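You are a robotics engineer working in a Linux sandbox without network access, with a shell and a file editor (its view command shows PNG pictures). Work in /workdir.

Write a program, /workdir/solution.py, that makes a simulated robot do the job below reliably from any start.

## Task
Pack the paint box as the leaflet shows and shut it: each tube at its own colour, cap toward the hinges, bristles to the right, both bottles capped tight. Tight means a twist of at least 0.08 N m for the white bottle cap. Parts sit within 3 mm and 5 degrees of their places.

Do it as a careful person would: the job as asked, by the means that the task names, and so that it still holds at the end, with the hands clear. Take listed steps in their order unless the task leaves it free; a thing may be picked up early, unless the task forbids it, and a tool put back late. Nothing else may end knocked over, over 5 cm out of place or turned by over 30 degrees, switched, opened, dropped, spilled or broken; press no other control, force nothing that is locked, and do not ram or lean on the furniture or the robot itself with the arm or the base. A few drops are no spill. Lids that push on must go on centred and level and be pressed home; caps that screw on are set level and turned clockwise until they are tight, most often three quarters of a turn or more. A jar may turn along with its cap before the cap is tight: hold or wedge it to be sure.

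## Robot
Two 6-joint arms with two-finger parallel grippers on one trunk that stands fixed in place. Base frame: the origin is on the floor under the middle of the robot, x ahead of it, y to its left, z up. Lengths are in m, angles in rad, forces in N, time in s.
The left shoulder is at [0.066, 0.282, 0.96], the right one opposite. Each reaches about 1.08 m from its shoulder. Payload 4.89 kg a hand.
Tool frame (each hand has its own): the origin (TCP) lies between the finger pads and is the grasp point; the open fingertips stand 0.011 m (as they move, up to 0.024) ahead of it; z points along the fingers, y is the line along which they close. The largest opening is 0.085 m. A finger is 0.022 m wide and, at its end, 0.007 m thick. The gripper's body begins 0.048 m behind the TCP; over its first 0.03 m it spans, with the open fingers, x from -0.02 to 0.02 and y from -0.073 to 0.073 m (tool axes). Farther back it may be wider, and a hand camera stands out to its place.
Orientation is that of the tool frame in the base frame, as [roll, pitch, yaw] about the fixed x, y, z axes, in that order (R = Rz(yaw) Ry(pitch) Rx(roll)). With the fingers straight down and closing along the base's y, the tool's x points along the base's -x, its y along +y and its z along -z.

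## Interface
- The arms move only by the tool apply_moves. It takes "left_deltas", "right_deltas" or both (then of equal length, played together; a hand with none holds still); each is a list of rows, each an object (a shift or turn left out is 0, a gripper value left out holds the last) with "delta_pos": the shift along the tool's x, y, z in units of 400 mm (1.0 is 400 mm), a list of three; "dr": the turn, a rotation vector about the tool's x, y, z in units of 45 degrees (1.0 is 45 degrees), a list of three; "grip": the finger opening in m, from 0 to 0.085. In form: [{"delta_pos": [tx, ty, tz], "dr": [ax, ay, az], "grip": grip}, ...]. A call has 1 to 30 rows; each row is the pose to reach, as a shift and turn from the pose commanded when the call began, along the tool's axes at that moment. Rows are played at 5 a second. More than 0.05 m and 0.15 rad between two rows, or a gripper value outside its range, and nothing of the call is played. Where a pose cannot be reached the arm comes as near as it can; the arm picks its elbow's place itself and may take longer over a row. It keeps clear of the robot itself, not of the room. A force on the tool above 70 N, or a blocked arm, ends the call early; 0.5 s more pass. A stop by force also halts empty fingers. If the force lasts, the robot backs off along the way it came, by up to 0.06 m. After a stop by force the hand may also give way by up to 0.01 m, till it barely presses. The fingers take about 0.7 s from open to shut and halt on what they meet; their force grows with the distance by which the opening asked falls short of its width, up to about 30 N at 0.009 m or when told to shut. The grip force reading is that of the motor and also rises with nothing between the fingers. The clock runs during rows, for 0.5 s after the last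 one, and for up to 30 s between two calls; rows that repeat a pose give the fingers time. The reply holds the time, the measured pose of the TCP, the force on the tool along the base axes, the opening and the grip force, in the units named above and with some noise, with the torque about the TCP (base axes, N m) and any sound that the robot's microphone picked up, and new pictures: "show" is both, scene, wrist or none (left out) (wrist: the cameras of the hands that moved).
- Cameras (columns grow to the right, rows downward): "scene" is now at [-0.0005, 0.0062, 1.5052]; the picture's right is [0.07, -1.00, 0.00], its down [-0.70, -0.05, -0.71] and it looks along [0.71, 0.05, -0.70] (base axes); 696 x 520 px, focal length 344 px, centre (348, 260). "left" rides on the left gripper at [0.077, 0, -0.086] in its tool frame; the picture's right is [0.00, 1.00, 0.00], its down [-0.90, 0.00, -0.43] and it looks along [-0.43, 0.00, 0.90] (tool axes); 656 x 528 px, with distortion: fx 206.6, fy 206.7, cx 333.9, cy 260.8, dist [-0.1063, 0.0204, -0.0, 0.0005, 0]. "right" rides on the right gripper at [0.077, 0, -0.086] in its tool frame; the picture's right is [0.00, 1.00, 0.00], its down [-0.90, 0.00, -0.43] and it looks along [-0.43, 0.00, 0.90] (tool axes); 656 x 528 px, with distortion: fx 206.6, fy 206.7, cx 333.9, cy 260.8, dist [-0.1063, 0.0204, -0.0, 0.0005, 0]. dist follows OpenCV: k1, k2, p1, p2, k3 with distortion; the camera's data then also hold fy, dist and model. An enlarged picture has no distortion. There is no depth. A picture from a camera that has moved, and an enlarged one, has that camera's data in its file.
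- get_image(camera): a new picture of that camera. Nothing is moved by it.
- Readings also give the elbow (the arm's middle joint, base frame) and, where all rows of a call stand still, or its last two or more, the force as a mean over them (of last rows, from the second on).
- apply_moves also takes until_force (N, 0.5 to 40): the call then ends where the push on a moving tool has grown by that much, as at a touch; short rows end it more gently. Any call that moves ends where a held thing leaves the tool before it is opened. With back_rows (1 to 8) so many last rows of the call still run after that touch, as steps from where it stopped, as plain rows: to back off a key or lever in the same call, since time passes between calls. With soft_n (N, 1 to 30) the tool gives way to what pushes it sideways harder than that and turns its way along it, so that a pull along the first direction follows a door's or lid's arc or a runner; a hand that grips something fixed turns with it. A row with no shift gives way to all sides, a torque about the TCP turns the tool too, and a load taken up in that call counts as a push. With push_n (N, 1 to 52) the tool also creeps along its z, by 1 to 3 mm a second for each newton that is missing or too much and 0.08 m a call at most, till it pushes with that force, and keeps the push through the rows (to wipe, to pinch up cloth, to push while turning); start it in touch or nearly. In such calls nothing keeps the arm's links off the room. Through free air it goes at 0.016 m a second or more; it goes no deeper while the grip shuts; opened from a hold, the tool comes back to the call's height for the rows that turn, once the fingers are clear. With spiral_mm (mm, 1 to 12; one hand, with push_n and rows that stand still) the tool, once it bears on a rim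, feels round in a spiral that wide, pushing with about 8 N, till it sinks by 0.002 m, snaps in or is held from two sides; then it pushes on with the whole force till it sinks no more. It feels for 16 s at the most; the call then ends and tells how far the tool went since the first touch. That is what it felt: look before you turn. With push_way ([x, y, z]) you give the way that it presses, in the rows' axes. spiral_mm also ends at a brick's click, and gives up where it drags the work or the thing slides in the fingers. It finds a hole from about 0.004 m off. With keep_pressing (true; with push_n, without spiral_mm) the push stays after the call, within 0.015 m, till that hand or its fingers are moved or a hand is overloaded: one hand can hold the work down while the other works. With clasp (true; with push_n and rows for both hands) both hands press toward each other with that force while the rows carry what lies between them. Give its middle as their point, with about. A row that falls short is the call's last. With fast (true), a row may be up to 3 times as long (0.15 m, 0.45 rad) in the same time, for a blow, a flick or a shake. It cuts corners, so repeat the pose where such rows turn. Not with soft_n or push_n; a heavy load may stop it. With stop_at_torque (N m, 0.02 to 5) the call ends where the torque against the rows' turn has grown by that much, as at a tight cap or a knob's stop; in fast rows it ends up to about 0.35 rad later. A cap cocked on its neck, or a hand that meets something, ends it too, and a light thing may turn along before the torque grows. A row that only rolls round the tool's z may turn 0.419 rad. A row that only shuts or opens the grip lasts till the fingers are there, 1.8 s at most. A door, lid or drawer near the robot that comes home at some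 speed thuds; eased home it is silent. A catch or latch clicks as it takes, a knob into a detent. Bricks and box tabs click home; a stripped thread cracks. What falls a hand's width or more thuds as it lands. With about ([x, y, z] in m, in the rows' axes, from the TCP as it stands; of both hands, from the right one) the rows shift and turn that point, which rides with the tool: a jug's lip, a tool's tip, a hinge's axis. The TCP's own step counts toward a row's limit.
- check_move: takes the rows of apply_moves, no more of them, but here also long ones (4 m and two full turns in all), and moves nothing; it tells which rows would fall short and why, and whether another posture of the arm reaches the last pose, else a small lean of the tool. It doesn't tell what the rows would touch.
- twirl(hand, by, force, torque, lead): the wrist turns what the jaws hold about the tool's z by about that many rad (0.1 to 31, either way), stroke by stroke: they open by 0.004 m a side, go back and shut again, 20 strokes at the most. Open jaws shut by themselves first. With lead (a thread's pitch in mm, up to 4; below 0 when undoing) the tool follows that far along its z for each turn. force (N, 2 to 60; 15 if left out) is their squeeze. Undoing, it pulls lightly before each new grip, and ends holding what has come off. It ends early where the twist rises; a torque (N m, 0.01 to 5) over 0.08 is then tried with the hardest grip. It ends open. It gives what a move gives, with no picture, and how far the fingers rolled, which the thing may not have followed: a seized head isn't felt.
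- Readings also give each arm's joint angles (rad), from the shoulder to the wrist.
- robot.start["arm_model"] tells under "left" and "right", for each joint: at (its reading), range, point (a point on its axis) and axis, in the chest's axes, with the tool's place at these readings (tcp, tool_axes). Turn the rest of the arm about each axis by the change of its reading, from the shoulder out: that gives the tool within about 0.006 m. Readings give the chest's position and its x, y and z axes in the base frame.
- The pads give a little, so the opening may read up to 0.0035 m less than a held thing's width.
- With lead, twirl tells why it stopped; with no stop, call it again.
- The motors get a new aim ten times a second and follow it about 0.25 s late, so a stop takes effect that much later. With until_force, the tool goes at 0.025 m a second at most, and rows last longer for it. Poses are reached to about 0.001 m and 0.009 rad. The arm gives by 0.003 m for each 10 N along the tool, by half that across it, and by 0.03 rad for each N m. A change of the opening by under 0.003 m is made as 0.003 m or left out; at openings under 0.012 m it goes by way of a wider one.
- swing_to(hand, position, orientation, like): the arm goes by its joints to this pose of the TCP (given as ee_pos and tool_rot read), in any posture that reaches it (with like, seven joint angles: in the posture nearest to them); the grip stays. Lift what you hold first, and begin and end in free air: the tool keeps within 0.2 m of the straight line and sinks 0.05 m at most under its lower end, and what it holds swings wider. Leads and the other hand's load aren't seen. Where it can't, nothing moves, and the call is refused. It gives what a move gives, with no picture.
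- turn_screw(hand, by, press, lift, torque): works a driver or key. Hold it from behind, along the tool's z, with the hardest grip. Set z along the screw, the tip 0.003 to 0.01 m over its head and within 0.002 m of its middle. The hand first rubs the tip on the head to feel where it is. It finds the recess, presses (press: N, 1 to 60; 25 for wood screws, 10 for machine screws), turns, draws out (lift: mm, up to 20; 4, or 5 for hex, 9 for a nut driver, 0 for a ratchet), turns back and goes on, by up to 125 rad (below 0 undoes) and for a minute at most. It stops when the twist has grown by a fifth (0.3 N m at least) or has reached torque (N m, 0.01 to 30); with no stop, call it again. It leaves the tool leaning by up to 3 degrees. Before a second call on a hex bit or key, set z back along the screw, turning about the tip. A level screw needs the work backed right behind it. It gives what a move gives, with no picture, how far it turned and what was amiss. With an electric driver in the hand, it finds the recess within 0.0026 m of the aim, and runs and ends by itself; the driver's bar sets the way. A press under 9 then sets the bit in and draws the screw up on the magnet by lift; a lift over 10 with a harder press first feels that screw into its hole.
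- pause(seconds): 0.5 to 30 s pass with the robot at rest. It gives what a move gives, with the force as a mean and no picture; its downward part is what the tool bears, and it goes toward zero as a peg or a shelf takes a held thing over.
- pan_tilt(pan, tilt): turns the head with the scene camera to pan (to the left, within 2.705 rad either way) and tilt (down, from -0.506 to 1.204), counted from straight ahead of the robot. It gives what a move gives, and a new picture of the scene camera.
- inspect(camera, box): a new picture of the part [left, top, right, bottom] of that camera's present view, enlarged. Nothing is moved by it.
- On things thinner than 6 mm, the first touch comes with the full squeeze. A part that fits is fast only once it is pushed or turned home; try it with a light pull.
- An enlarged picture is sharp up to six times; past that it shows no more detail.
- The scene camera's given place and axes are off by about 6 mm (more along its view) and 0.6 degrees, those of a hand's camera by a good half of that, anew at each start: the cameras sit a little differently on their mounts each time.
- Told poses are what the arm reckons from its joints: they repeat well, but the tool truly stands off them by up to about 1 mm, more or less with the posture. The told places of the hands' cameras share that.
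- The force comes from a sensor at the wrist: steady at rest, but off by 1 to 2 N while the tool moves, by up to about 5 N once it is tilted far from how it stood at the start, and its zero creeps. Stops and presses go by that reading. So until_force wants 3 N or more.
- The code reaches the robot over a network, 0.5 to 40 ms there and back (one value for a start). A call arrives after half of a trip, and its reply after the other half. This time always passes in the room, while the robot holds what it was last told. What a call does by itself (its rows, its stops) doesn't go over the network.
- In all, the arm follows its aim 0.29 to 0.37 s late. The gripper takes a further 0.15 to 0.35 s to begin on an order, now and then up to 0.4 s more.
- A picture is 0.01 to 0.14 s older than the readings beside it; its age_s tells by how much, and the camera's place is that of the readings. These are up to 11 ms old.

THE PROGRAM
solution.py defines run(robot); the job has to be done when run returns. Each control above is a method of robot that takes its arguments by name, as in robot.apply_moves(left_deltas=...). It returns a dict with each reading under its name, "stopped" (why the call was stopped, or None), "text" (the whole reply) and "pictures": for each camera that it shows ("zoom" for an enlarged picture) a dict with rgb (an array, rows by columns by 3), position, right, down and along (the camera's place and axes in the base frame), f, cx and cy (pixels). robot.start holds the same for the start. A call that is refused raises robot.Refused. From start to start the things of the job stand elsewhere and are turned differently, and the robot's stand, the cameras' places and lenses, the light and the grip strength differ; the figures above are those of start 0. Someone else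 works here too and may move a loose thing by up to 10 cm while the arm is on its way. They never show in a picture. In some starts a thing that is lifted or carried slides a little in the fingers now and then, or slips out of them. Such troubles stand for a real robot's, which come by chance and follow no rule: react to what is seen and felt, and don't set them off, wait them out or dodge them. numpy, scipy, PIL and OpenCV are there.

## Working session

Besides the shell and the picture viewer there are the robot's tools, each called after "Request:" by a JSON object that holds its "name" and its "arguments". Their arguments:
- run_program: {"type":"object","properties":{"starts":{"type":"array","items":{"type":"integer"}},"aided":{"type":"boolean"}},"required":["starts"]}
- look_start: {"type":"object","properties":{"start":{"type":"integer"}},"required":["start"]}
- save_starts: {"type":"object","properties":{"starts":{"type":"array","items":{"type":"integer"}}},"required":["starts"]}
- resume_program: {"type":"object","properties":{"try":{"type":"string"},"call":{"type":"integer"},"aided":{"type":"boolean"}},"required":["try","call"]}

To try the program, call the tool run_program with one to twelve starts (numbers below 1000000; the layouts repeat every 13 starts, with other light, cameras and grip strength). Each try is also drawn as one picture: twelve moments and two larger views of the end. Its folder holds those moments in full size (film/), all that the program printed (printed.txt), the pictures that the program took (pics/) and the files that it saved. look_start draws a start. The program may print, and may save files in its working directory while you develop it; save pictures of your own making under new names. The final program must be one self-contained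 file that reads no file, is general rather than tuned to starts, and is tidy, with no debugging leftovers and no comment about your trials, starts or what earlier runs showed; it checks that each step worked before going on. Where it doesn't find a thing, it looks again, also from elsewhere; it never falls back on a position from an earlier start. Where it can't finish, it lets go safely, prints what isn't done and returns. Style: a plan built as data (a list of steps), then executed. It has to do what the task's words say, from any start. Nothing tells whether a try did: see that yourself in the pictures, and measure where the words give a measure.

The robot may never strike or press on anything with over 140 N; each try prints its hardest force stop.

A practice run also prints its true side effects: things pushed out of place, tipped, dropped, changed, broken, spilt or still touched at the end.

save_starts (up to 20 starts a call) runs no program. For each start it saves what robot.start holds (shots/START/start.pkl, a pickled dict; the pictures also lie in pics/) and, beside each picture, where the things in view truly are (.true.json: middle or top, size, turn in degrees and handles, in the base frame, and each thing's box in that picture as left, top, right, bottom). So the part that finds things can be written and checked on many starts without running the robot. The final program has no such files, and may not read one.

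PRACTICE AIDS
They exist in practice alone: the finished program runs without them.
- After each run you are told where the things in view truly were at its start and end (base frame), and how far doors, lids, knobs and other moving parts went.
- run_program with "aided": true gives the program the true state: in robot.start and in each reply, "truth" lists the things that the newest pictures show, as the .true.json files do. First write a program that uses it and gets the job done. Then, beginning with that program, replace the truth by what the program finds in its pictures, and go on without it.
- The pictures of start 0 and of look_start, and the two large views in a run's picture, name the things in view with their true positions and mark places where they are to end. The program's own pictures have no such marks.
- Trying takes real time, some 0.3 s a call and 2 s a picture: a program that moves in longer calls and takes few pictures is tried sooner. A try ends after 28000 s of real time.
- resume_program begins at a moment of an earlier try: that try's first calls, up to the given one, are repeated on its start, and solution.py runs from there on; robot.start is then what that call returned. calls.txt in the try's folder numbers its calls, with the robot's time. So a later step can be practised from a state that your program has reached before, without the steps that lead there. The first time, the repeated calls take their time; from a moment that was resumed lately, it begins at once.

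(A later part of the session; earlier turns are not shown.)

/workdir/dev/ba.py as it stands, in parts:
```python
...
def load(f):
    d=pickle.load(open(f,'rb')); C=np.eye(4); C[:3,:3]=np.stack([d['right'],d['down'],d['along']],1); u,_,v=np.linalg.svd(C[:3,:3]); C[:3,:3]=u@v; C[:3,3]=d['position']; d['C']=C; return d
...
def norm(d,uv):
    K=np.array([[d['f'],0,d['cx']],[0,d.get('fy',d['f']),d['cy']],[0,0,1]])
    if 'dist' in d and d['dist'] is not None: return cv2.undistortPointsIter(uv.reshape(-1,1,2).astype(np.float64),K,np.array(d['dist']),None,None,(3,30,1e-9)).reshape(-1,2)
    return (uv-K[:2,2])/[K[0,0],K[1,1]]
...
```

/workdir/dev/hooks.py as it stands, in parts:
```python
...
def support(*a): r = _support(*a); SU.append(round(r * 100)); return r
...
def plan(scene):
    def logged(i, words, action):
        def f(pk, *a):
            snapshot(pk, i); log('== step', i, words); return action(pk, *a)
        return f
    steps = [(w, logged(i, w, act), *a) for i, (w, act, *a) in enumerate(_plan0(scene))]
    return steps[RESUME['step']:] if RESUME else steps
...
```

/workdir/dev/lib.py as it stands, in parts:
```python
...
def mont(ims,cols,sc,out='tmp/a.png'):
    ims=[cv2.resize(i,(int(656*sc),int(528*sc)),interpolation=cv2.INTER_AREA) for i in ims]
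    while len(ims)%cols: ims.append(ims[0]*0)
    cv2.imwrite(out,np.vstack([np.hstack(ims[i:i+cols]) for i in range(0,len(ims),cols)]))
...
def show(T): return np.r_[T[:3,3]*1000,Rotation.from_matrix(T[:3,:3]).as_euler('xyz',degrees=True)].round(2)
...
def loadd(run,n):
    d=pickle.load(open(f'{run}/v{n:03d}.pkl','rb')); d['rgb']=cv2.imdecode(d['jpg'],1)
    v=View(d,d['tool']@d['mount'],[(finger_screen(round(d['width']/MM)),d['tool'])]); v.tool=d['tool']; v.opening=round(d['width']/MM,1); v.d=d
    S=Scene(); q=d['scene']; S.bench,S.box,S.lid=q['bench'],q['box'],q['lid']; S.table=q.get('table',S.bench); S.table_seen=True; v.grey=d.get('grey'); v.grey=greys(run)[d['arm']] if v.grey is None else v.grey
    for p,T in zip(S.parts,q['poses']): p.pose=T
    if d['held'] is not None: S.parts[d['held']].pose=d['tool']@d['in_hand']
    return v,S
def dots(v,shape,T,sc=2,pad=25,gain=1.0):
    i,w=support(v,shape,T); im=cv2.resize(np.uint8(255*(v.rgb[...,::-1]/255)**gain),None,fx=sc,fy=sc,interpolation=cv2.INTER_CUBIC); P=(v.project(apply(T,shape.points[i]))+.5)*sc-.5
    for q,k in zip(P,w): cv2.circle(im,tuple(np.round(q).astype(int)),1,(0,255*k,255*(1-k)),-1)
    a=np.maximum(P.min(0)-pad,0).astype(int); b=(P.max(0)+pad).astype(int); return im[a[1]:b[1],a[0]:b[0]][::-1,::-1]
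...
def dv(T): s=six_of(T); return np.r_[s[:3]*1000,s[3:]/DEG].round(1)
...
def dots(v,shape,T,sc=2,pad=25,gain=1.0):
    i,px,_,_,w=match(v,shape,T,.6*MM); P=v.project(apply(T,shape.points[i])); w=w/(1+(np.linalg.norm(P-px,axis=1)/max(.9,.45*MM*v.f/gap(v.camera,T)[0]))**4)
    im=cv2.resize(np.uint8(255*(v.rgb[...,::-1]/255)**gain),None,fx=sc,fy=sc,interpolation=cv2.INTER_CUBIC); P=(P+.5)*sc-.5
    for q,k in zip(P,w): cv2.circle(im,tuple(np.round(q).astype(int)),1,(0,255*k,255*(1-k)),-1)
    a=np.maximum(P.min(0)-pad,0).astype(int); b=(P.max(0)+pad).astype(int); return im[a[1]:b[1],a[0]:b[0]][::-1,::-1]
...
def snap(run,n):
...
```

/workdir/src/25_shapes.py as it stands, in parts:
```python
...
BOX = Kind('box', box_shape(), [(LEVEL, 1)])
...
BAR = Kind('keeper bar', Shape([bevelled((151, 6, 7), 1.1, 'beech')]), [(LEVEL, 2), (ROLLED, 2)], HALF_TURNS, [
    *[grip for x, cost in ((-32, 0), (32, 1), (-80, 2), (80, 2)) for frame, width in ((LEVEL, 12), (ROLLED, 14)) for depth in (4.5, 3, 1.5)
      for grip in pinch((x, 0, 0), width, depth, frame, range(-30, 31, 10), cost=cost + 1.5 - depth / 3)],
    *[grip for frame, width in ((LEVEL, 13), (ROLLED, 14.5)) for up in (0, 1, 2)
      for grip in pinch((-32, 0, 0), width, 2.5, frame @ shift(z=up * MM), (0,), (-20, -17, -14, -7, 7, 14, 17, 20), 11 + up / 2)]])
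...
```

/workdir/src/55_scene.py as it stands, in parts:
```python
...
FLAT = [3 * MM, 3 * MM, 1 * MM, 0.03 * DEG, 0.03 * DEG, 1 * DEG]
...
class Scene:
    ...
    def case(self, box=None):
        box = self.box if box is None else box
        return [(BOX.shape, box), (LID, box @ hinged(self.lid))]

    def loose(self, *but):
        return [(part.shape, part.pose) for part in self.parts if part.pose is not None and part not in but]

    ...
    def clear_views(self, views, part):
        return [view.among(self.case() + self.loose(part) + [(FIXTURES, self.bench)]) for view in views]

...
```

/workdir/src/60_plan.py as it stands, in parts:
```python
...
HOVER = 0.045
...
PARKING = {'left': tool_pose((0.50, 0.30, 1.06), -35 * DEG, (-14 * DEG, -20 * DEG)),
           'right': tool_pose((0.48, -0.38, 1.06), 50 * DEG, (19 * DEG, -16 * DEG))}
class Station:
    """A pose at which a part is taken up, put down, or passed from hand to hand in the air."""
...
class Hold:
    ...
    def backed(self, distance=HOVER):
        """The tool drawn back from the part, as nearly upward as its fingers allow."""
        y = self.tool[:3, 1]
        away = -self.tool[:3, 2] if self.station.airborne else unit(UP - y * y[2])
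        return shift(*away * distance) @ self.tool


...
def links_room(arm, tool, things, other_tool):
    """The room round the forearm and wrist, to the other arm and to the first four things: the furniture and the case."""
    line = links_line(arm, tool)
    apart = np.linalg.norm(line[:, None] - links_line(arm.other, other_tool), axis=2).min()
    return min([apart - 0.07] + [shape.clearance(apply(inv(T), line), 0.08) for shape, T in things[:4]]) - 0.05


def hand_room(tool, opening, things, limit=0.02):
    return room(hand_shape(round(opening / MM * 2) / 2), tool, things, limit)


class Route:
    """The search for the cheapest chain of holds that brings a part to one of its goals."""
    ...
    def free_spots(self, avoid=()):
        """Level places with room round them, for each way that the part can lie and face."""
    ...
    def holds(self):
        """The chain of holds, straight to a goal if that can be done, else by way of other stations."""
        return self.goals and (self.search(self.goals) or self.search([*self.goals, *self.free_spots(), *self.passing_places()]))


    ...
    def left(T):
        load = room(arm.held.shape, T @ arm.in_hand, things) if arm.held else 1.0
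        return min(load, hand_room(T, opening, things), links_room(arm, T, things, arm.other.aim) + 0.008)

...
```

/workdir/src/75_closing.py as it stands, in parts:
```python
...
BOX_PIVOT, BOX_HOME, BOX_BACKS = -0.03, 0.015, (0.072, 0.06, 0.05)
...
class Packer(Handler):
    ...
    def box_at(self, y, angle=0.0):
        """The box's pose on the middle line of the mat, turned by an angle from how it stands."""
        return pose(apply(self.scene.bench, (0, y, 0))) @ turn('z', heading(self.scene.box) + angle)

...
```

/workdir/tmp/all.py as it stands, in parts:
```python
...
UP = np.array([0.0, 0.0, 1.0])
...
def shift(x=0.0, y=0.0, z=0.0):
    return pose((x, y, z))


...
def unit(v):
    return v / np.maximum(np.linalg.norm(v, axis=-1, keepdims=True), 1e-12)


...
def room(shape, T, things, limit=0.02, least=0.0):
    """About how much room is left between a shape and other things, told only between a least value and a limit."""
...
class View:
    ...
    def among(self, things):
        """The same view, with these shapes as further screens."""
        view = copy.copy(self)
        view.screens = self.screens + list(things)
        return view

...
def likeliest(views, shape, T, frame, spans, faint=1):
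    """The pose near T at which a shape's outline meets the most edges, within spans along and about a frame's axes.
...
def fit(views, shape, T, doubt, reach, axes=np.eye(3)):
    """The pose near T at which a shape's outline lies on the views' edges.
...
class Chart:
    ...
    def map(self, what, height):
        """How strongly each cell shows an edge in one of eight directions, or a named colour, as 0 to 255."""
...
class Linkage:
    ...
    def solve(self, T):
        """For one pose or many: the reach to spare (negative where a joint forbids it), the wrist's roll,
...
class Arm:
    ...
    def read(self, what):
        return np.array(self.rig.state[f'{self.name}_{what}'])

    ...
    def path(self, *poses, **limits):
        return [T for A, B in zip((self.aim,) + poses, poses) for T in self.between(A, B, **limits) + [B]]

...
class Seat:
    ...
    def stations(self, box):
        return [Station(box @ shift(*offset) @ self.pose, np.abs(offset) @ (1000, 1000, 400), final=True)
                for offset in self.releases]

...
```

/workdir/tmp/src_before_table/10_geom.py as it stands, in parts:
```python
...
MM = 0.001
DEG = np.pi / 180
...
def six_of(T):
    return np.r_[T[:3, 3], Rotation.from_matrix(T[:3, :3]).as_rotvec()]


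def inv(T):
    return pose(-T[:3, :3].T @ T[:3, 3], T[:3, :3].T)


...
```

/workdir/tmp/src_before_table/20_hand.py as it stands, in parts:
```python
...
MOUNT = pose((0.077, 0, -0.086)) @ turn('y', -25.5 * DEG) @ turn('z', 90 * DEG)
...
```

```bash
cd /workdir && cat > dev/t58.py <<'E'
exec(open('dev/lib.py').read())
run=sys.argv[1]; ims=[]
for n in map(int,sys.argv[2:]):
    v,S=loadd(run,n); p=S.parts[v.d['held']] if v.d['held'] is not None else S.bar
    if v.d['held'] is None: p.pose=last
    last=p.pose; w=S.clear_views([v],p)[0]
    tr=[a for a in v.d['truth'] if 'bar' in a['name']]
    print(n,v.d['arm'],show(p.pose),tr and (tr[0]['centre'],tr[0].get('turn')),round(support([w],p.shape,p.pose),2))
    ims.append(cv2.resize(v.rgb[::-1,::-1,::-1],None,fx=1,fy=1)); ims.append(dots(w,p.shape,p.pose,1,1000))
mont(ims,2,1)
E
python dev/t58.py runs/036_start51 81 82
```

```text
81 left [846.76  16.25 826.25  -0.02   0.12 -89.06] ([0.847, 0.017, 0.827], None) 0.47
82 right [846.76  16.25 826.25  -0.02   0.12 -89.06] ([0.846, 0.016, 0.827], None) 0.15
```

View /workdir/tmp/a.png

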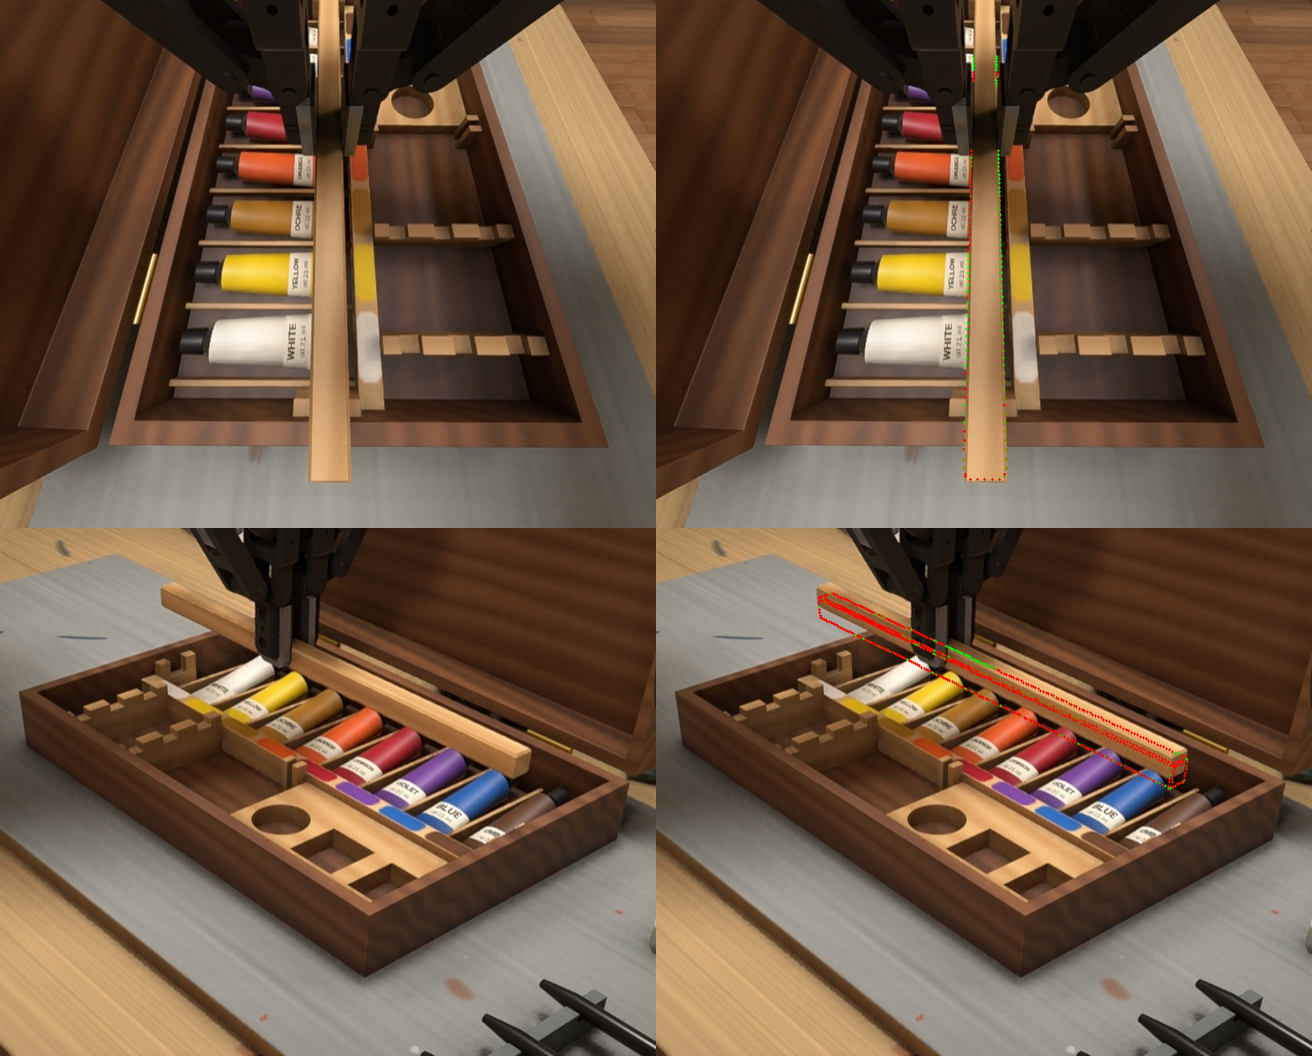

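```bash
cd /workdir && cat > dev/t59.py <<'E'
exec(open('dev/lib.py').read())
run=sys.argv[1]; ims=[]
for n in map(int,sys.argv[2:]):
    v,S=loadd(run,n); w=v.among(S.case()[1:]+S.loose()); seen=fit([w],BOX.shape,S.box,FLAT,5*MM)
    print(n,v.d['arm'],'mount',dv(inv(MOUNT)@v.d['mount']),'box',round(support([w],BOX.shape,S.box),2),dv(inv(S.box)@seen),round(support([w],BOX.shape,seen),2))
    ims.append(dots(w,BOX.shape,S.box,1,1000)); ims.append(dots(w,BOX.shape,seen,1,1000))
mont(ims[:2],2,1)
E
python dev/t59.py runs/036_start51 82 81 79 78 77 72 71 66 65 30 29 24 23; for r in runs/036_* runs/035_start4[034589]; do python - $r <<'E'
import pickle,sys,numpy as np
from scipy.spatial.transform import Rotation
exec(open('src/10_geom.py').read()+open('src/20_hand.py').read())
np.set_printoptions(precision=2,suppress=True)
R=pickle.load(open(sys.argv[1]+'/s01.pkl','rb')); print(sys.argv[1],[ (lambda s:np.r_[s[:3]*1000,s[3:]/DEG])(six_of(inv(MOUNT)@a[1])) for a in R['arms']])
E
done
```

```text
82 right mount [-0.3 -1.9 -7.6  0.4  0.  -0.4] box 0.21 [-1.7 -1.1  0.5  0.  -0.   0.4] 0.23
81 left mount [ 1.3  0.1 -0.9 -0.  -0.1 -0.1] box 0.42 [ 0.5  0.2 -0.6  0.  -0.  -0.1] 0.71
79 left mount [ 1.3  0.1 -0.9 -0.  -0.1 -0.1] box 0.0 [0. 0. 0. 0. 0. 0.] 0.0
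runs/036_start46 [array([-0.87, -2.8 ,  2.34, -0.03, -0.08, -0.09]), array([ 0.67, -1.55, -2.34,  0.02,  0.22, -0.17])]
runs/036_start47 [array([ 1.67,  1.9 , -6.79, -0.26, -0.  ,  0.03]), array([-0.38,  1.84,  0.15, -0.21, -0.13, -0.21])]
runs/036_start49 [array([ 3.38,  3.86, -6.91, -0.13, -0.06,  0.04]), array([ 0.39, -0.03, -1.53,  0.1 , -0.02, -0.07])]
runs/036_start50 [array([ 0.06, -2.62,  1.81, -0.23,  0.17,  0.4 ]), array([ 1.26,  0.31,  2.08, -0.17, -0.06, -0.12])]
runs/036_start51 [array([ 1.25,  0.05, -0.87, -0.  , -0.1 , -0.11]), array([-0.29, -1.88, -7.56,  0.39,  0.02, -0.37])]
runs/036_start52 [array([-2.16, -1.21, -2.69,  0.08, -0.48, -0.14]), array([-0.22,  4.01,  7.67, -0.08, -0.09,  0.01])]
runs/036_start54 [array([ 2.7 ,  1.69, -8.22, -0.28,  0.07,  0.13]), array([ 1.94,  2.37, -0.48, -0.21,  0.18, -0.03])]
runs/036_start55 [array([ 1.76, -0.46,  4.84, -0.03, -0.05,  0.  ]), array([ 0.71, -2.3 , -1.22, -0.03, -0.08,  0.02])]
runs/035_start40 [array([ 1.2 ,  0.6 , 11.12, -0.13,  0.02, -0.14]), array([-1.87, -1.78, -1.99, -0.08, -0.26, -0.36])]
runs/035_start43 [array([-2.28, -0.88, -1.04,  0.07,  0.14,  0.06]), array([ 3.11,  3.42, -1.66, -0.  , -0.02, -0.19])]
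runs/035_start44 [array([-1.35,  1.81,  4.72,  0.07, -0.15, -0.04]), array([-2.19, -3.24,  2.55, -0.15,  0.16, -0.18])]
runs/035_start45 [array([-0.64,  2.85, -1.75,  0.01, -0.25,  0.12]), array([-0.24,  2.  ,  0.27, -0.17,  0.04, -0.51])]
runs/035_start48 [array([-1.72, -2.92,  0.45,  0.13, -0.35,  0.08]), array([-1.5 ,  1.35,  3.18, -0.07,  0.16, -0.12])]
runs/035_start49 [array([ 3.55,  3.89, -6.91, -0.11, -0.13,  0.08]), array([ 0.24,  0.09, -1.58,  0.17,  0.05, -0.1 ])]Traceback (most recent call last):
  File "/workdir/dev/t59.py", line 6, in <module>
    ims.append(dots(w,BOX.shape,S.box,1,1000)); ims.append(dots(w,BOX.shape,seen,1,1000))
               ~~~~^^^^^^^^^^^^^^^^^^^^^^^^^^
  File "<string>", line 55, in dots
    return umr_minimum(a, axis, None, out, keepdims, initial, where)
ValueError: zero-size array to reduction operation minimum which has no identity
```

View /workdir/tmp/a.png

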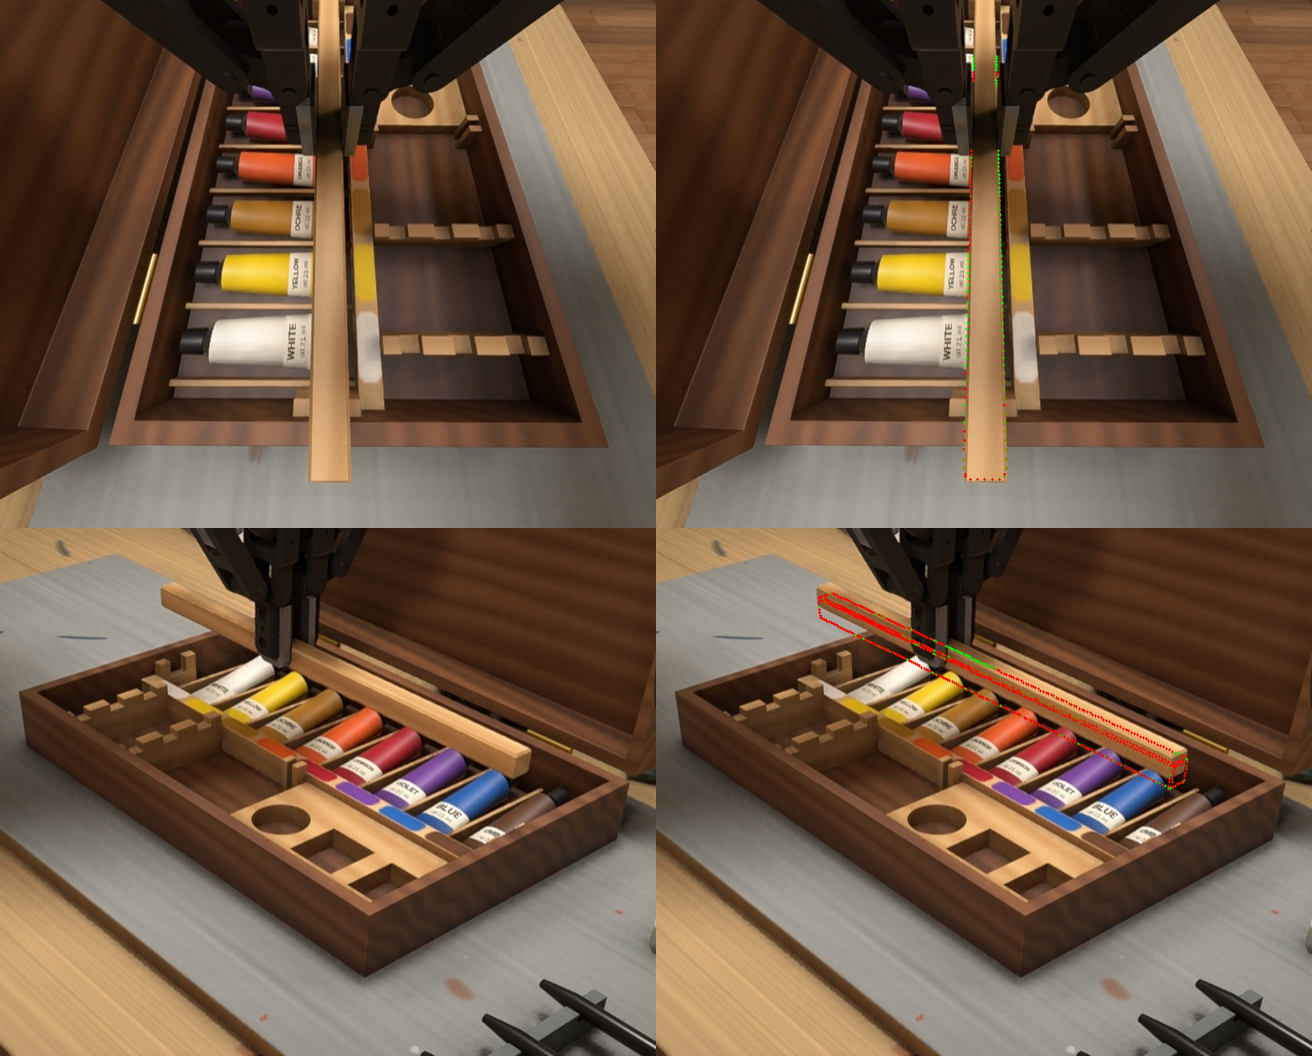

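```bash
cd /workdir && cat > dev/t59.py <<'E'
exec(open('dev/lib.py').read())
run=sys.argv[1]; ims=[]
for n in map(int,sys.argv[2:]):
    v,S=loadd(run,n); w=v.among(S.case()[1:]+S.loose()); seen=fit([w],BOX.shape,S.box,FLAT,5*MM)
    s2=fit([w],BOX.shape,likeliest([w],BOX.shape,S.box,S.box,[12*MM,12*MM,8*MM,0,0,0]),[3*MM]*3+[.3*DEG]*3,2*MM)
    print(n,v.d['arm'],'mount',dv(inv(MOUNT)@v.d['mount']),'box',round(support([w],BOX.shape,S.box),2),dv(inv(S.box)@seen),round(support([w],BOX.shape,seen),2),dv(inv(S.box)@s2),round(support([w],BOX.shape,s2),2),show(v.tool))
    if len(ims)<2: ims.append(dots(w,BOX.shape,S.box,1,1000)); ims.append(dots(w,BOX.shape,s2,1,1000))
mont(ims[:2],2,1)
E
grep "load v" runs/036_start51/log.txt | head -20;  python dev/t59.py runs/036_start51 82 77 75 70 68 28 26 4 5 9 10
```

```text
  257/128   load v26 [57, 56] [ 0.4 -0.2  0.   0.  -0.  -0.4] err [ 0.5  0.6 -0.8]
  259/131   load v28 [60, 61] [-0.1 -0.  -0.1  0.  -0.  -0.1] err [ 0.4  0.5 -0.6]
  286/154   load v33 [60, 61] [ 0.2  0.1  0.2 -0.  -0.   0.3] err [ 0.9  0.6 -0.1]
  288/157   load v35 [65, 65] [-0.  0. -0. -0. -0.  0.] err [0.4 0.6 0. ]
  316/181   load v40 [64, 65] [-0.  -0.1  0.3 -0.  -0.  -0.1] err [ 0.7  0.  -0.4]
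  318/184   load v42 [64, 53] [-0.  0. -0. -0. -0. -0.] err [ 0.1  0.1 -0.2]
  348/208   load v47 [57, 54] [ 0.5  0.  -0.1  0.  -0.   0. ] err [-0.1  0.1  1.2]
  350/211   load v49 [55, 51] [ 0.1 -0.1  0.  -0.  -0.  -0.1] err [0.3 0.1 0.4]
  383/237   load v54 [60, 54] [ 0.2 -0.2  0.1 -0.   0.  -0.5] err [-0.2  0.3 -0.3]
  385/240   load v56 [62, 54] [-0.   0.  -0.  -0.  -0.  -0.2] err [ 0.  -0.1 -0.5]
  413/264   load v61 [63, 64] [0.5 0.1 0.2 0.  0.  0.2] err [0.5 0.6 0.3]
  415/267   load v63 [59, 54] [-0.   0.   0.1  0.  -0.   0. ] err [ 0.9 -0.4 -0.1]
  444/290   load v68 [61, 69] [ 0.2  0.2  0.   0.1 -0.   0.4] err [ 0.4  0.2 -0.8]
  446/293   load v70 [63, 52] [ 0.  -0.  -0.1  0.  -0.   0.1] err [0.6 0.  0.3]
  478/318   load v75 [61, 63] [ 0.1 -0.2 -0.1  0.  -0.  -0.1] err [0.7 0.1 0.3]
  480/321   load v77 [66, 68] [ 0.  0. -0. -0. -0. -0.] err [0.7 0.1 0.4]
  511/342   load v82 [28, 23] [-1.4  0.2 -6.1 -0.6  0.4  0. ] err [ 1.  -1.2  5.3]
  574/369   load v89 [26, 29] [-2.6  0.2 -6.6 -0.6  0.4  0.1] err [ 0.4 -2.5  6.1]
  662/402   load v98 [29, 24] [-2.4  0.4 -7.1 -0.5  0.3  0. ] err [ 0.1 -2.4  5.4]
  769/452   load v114 [27, 29] [-2.7  0.2 -6.3 -0.6  0.3 -0. ] err [ 0.7 -2.7  5.6]
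82 right mount [-0.3 -1.9 -7.6  0.4  0.  -0.4] box 0.21 [-1.7 -1.1  0.5  0.  -0.   0.4] 0.23 [-3.7  2.4  4.6  0.4  0.4  0.1] 0.74 [ 479.5  -379.8  1059.3  -179.79   25.1  -129.77]
77 right mount [-0.3 -1.9 -7.6  0.4  0.  -0.4] box 0.14 [-6.2  5.4 -0.1 -0.  -0.   0. ] 0.37 [-3.5  3.3  4.   0.4  0.4 -0.3] 0.68 [ 479.3  -379.6  1059.4  -179.79   25.1  -129.77]
75 right mount [-0.3 -1.9 -7.6  0.4  0.  -0.4] box 0.14 [-6.   3.4 -0.3  0.  -0.  -0.4] 0.26 [-3.4  2.9  4.1  0.4  0.4 -0. ] 0.71 [ 479.4  -379.5  1059.5  -179.79   25.1  -129.77]
70 right mount [-0.3 -1.9 -7.6  0.4  0.  -0.4] box 0.14 [-0.3 -0.2  2.2  0.   0.  -0.7] 0.23 [-3.2  2.5  5.   0.4  0.4 -0. ] 0.69 [ 479.3  -379.6  1059.4  -179.79   25.1  -129.77]
68 right mount [-0.3 -1.9 -7.6  0.4  0.  -0.4] box 0.15 [-4.8  4.7  1.1  0.  -0.  -0.3] 0.38 [-3.6  2.3  4.1  0.3  0.4  0.1] 0.72 [ 479.4  -379.8  1059.4  -179.79   25.1  -129.77]
28 right mount [-0.3 -1.9 -7.6  0.4  0.  -0.4] box 0.21 [-0.4  0.5 -0.8  0.  -0.   0.2] 0.22 [-4.8  2.6  4.6  0.4  0.4 -0. ] 0.78 [ 479.4  -379.8  1059.4  -179.79   25.1  -129.77]
26 right mount [-0.3 -1.9 -7.6  0.4  0.  -0.4] box 0.21 [ 2.1 -1.9  1.8  0.   0.  -0.3] 0.24 [-4.3  2.   4.4  0.4  0.4  0. ] 0.79 [ 479.4  -379.7  1059.4  -179.79   25.1  -129.77]Traceback (most recent call last):
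  File "/workdir/dev/t59.py", line 4, in <module>
    v,S=loadd(run,n); w=v.among(S.case()[1:]+S.loose()); seen=fit([w],BOX.shape,S.box,FLAT,5*MM)
                                ~~~~~~^^
  File "/workdir/tmp/all.py", line 1095, in case
    return [(BOX.shape, box), (LID, box @ hinged(self.lid))]
                                    ~~~~^~~~~~~~~~~~~~~~~~
ValueError: matmul: Input operand 0 does not have enough dimensions (has 0, gufunc core with signature (n?,k),(k,m?)->(n?,m?) requires 1)
```

View /workdir/tmp/a.png

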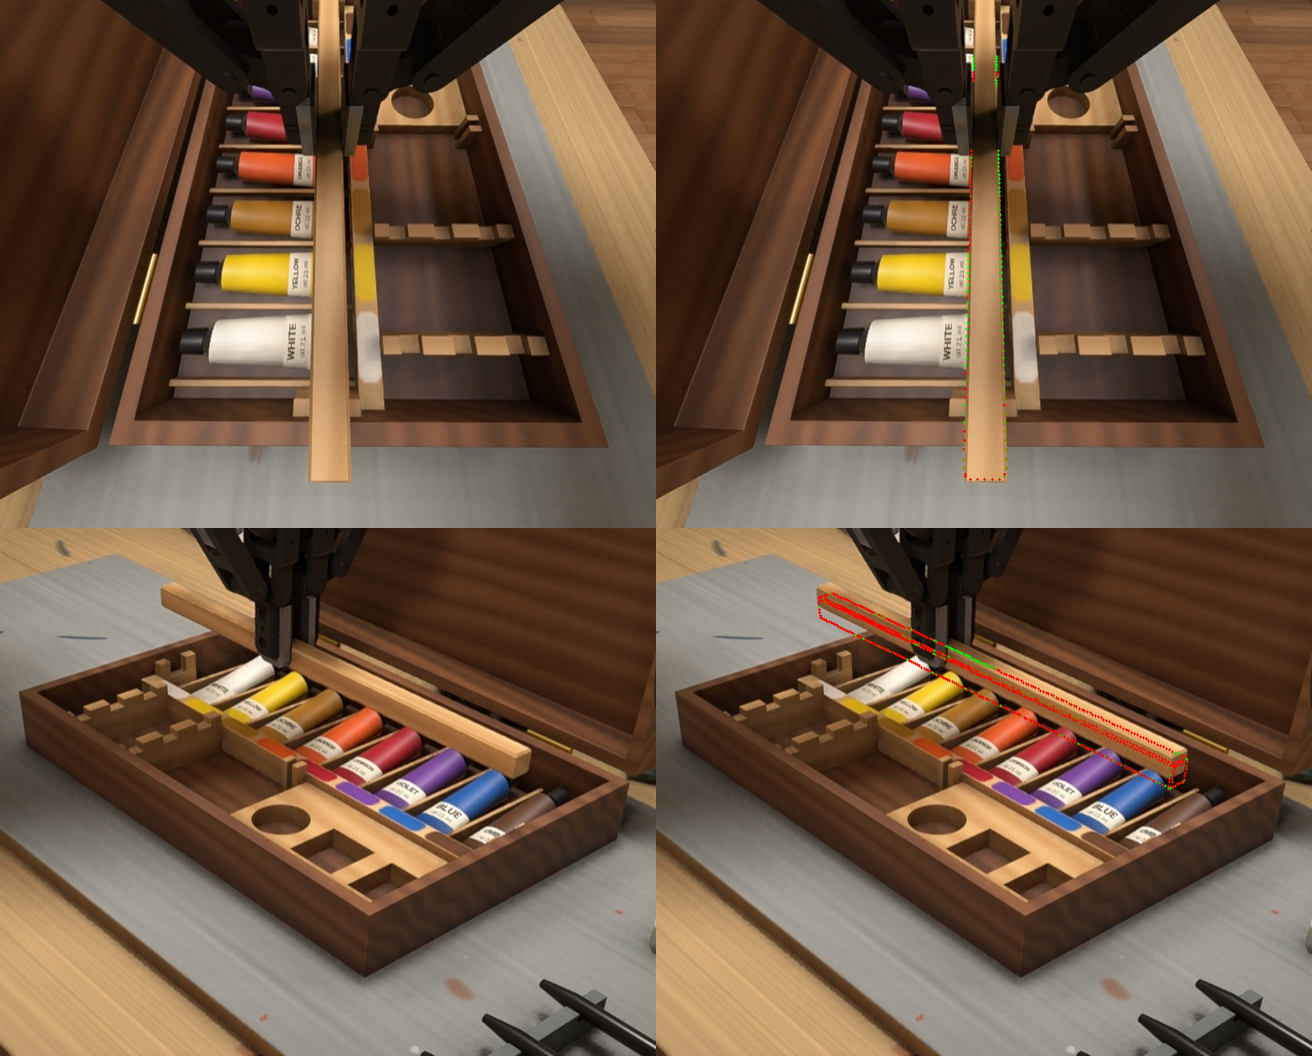

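```bash
cd /workdir && cat > dev/t60.py <<'E'
exec(open('dev/lib.py').read())
pk=snap('036_start50',1); v,S2=loadd('runs/036_start50',29); S=pk.scene
S.box=S2.box
for p,q in zip(S.parts,S2.parts): p.pose=q.pose
arm=pk.rig.right; pk.rig.left.aim=PARKING['left']
print(show(v.tool),show(S.bar.pose),show(S.box))
y=v.tool[:3,1]; tool=shift(*-unit(UP-y*y[2])*HOVER)@v.tool
arm.held=S.bar; arm.in_hand=inv(tool)@S.bar.pose; arm.held_width=.0129; arm.aim=shift(z=HOVER)@tool; pk.rig.state['right_gripper_width']=.0129; S.bar.pose=arm.aim@arm.in_hand
swept=[th for a in np.linspace(0,np.pi,30) for th in S.case(pk.box_at(BOX_PIVOT,a))]
goals=[Station(s.pose,s.cost,final=True) for s in Route(S,pk.rig.arms,S.bar).free_spots(swept)]
h=Route(S,pk.rig.arms,S.bar,goals).holds(); print(show(h[0].tool))
way=pk.way(arm,shift(z=HOVER)@h[0].tool); print([show(T) for T in way])
lid=S.case()[1:]
for T in arm.path(*way):
    sp,roll,J=arm.linkage.solve(T)
    print(show(T),'load %.0f hand %.0f links %.0f roll %.2f'%(room(BAR.shape,T@arm.in_hand,lid,.1)*1e3,hand_room(T,.013,lid,.1)*1e3,links_room(arm,T,lid,PARKING['left'])*1e3,roll))
E
python dev/t60.py
```

```text
[ 664.3   -34.9   825.3  -160.08    0.06  -91.62] [688.29  -4.97 759.02  -0.01  -0.01  88.51] [868.45  22.72 752.55   0.02  -0.    87.2 ]
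[ 622.9  -330.3   770.97 -160.09    0.05  -90.01]
[array([ 622.9 , -330.3 ,  815.97, -160.09,    0.05,  -90.01])]
[ 671.52  -77.48  826.27 -160.09    0.06  -91.39] load 35 hand 4 links 30 roll -1.20
[ 663.42 -119.61  824.56 -160.09    0.05  -91.16] load 42 hand 10 links 30 roll -1.27
[ 655.31 -161.75  822.84 -160.09    0.05  -90.93] load 50 hand 19 links 30 roll -1.34
[ 647.21 -203.89  821.12 -160.09    0.05  -90.7 ] load 57 hand 54 links 30 roll -1.41
[ 639.11 -246.03  819.41 -160.09    0.05  -90.47] load 65 hand 69 links 30 roll -1.49
[ 631.   -288.17  817.69 -160.09    0.05  -90.24] load 73 hand 100 links 30 roll -1.57
[ 622.9  -330.3   815.97 -160.09    0.05  -90.01] load 81 hand 100 links 30 roll -1.66
[ 622.9  -330.3   815.97 -160.09    0.05  -90.01] load 81 hand 100 links 30 roll -1.66
```

View /workdir/runs/036_start50/film/05_190s.png

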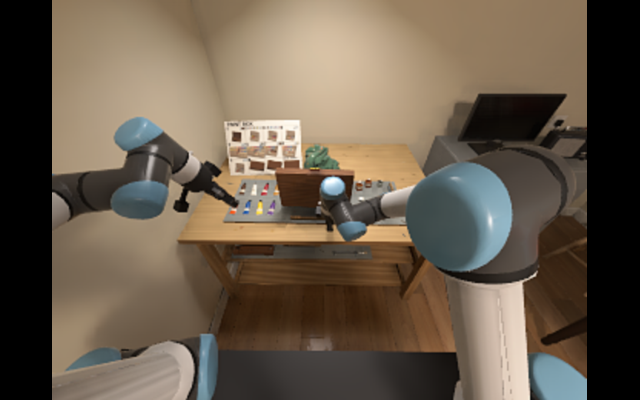

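```bash
cd /workdir && cat > dev/t61.py <<'E'
exec(open('dev/lib.py').read())
for run in sys.argv[1:]:
  for n in (2,5,9,10,11,12,13,17):
    pk=snap(run,n); S=pk.scene; st=plan(S)[n]; part,seat=st[2],st[3]; lid=S.case()[1:]
    hs=Route(S,pk.rig.arms,part,seat.stations(S.box)).holds()
    print(run,part.name,*[(h.arm.name[0],[round(hand_room(T,h.opening,lid,.04)*1e3,1) for T in (h.tool,h.backed(),shift(z=HOVER)@h.tool)]) for h in hs or []])
E
python dev/t61.py 036_start46 036_start49 036_start47 | sed 's/np.float64//g'
```

```text
036_start46 white tube ('l', [40.0, 40.0, 40.0]) ('l', [(8.1), (8.1), (8.1)])
036_start46 orange tube ('l', [40.0, 40.0, 40.0]) ('l', [(17.6), (20.0), (20.0)])
036_start46 umber tube ('l', [40.0, 40.0, 40.0]) ('l', [(16.0), (18.8), (18.8)])
036_start46 keeper bar ('r', [40.0, 40.0, 40.0]) ('r', [40.0, 40.0, 40.0]) ('l', [40.0, 40.0, 40.0]) ('l', [40.0, 40.0, 40.0])
036_start46 divider ('r', [40.0, 40.0, 40.0]) ('r', [40.0, 40.0, 40.0])
036_start46 dipper ('r', [40.0, 40.0, 40.0]) ('r', [40.0, 40.0, 40.0])
036_start46 bottle ('r', [(2.0), (4.1), (4.1)]) ('r', [40.0, 40.0, 40.0])
036_start46 brush ('r', [40.0, 40.0, 40.0]) ('r', [40.0, 40.0, 40.0])
036_start49 white tube ('l', [40.0, 40.0, 40.0]) ('l', [(8.1), (8.1), (8.1)])
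036_start49 orange tube ('l', [40.0, 40.0, 40.0]) ('l', [(18.6), (23.3), (23.3)])
036_start49 umber tube ('l', [40.0, 40.0, 40.0]) ('l', [(19.0), (20.2), (20.2)])
036_start49 keeper bar ('r', [40.0, 40.0, 40.0]) ('r', [40.0, 40.0, 40.0])
036_start49 divider ('r', [40.0, 40.0, 40.0]) ('r', [40.0, 40.0, 40.0]) ('l', [40.0, 40.0, 40.0]) ('l', [40.0, 40.0, 40.0]) ('r', [40.0, 40.0, 40.0]) ('r', [40.0, 40.0, 40.0]) ('l', [40.0, 40.0, 40.0]) ('l', [40.0, 40.0, 40.0])
036_start49 dipper ('r', [40.0, 40.0, 40.0]) ('r', [40.0, 40.0, 40.0])
036_start49 bottle ('r', [(3.0), (4.5), (4.5)]) ('r', [40.0, 40.0, 40.0])
036_start49 brush ('r', [40.0, 40.0, 40.0]) ('r', [40.0, 40.0, 40.0])
036_start47 white tube ('l', [40.0, 40.0, 40.0]) ('l', [(8.1), (8.1), (8.1)])
036_start47 orange tube ('l', [40.0, 40.0, 40.0]) ('l', [(17.5), (19.9), (19.9)])
036_start47 umber tube ('l', [40.0, 40.0, 40.0]) ('l', [(8.3), (11.7), (11.7)])
036_start47 keeper bar ('l', [40.0, 40.0, 40.0]) ('l', [40.0, 40.0, 40.0])
036_start47 divider ('r', [40.0, 40.0, 40.0]) ('r', [40.0, 40.0, 40.0])
036_start47 dipper ('r', [40.0, 40.0, 40.0]) ('r', [40.0, 40.0, 40.0])
036_start47 bottle ('r', [40.0, 40.0, 40.0]) ('r', [40.0, 40.0, 40.0])
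036_start47 brush ('l', [40.0, 40.0, 40.0]) ('l', [40.0, 40.0, 40.0])
```

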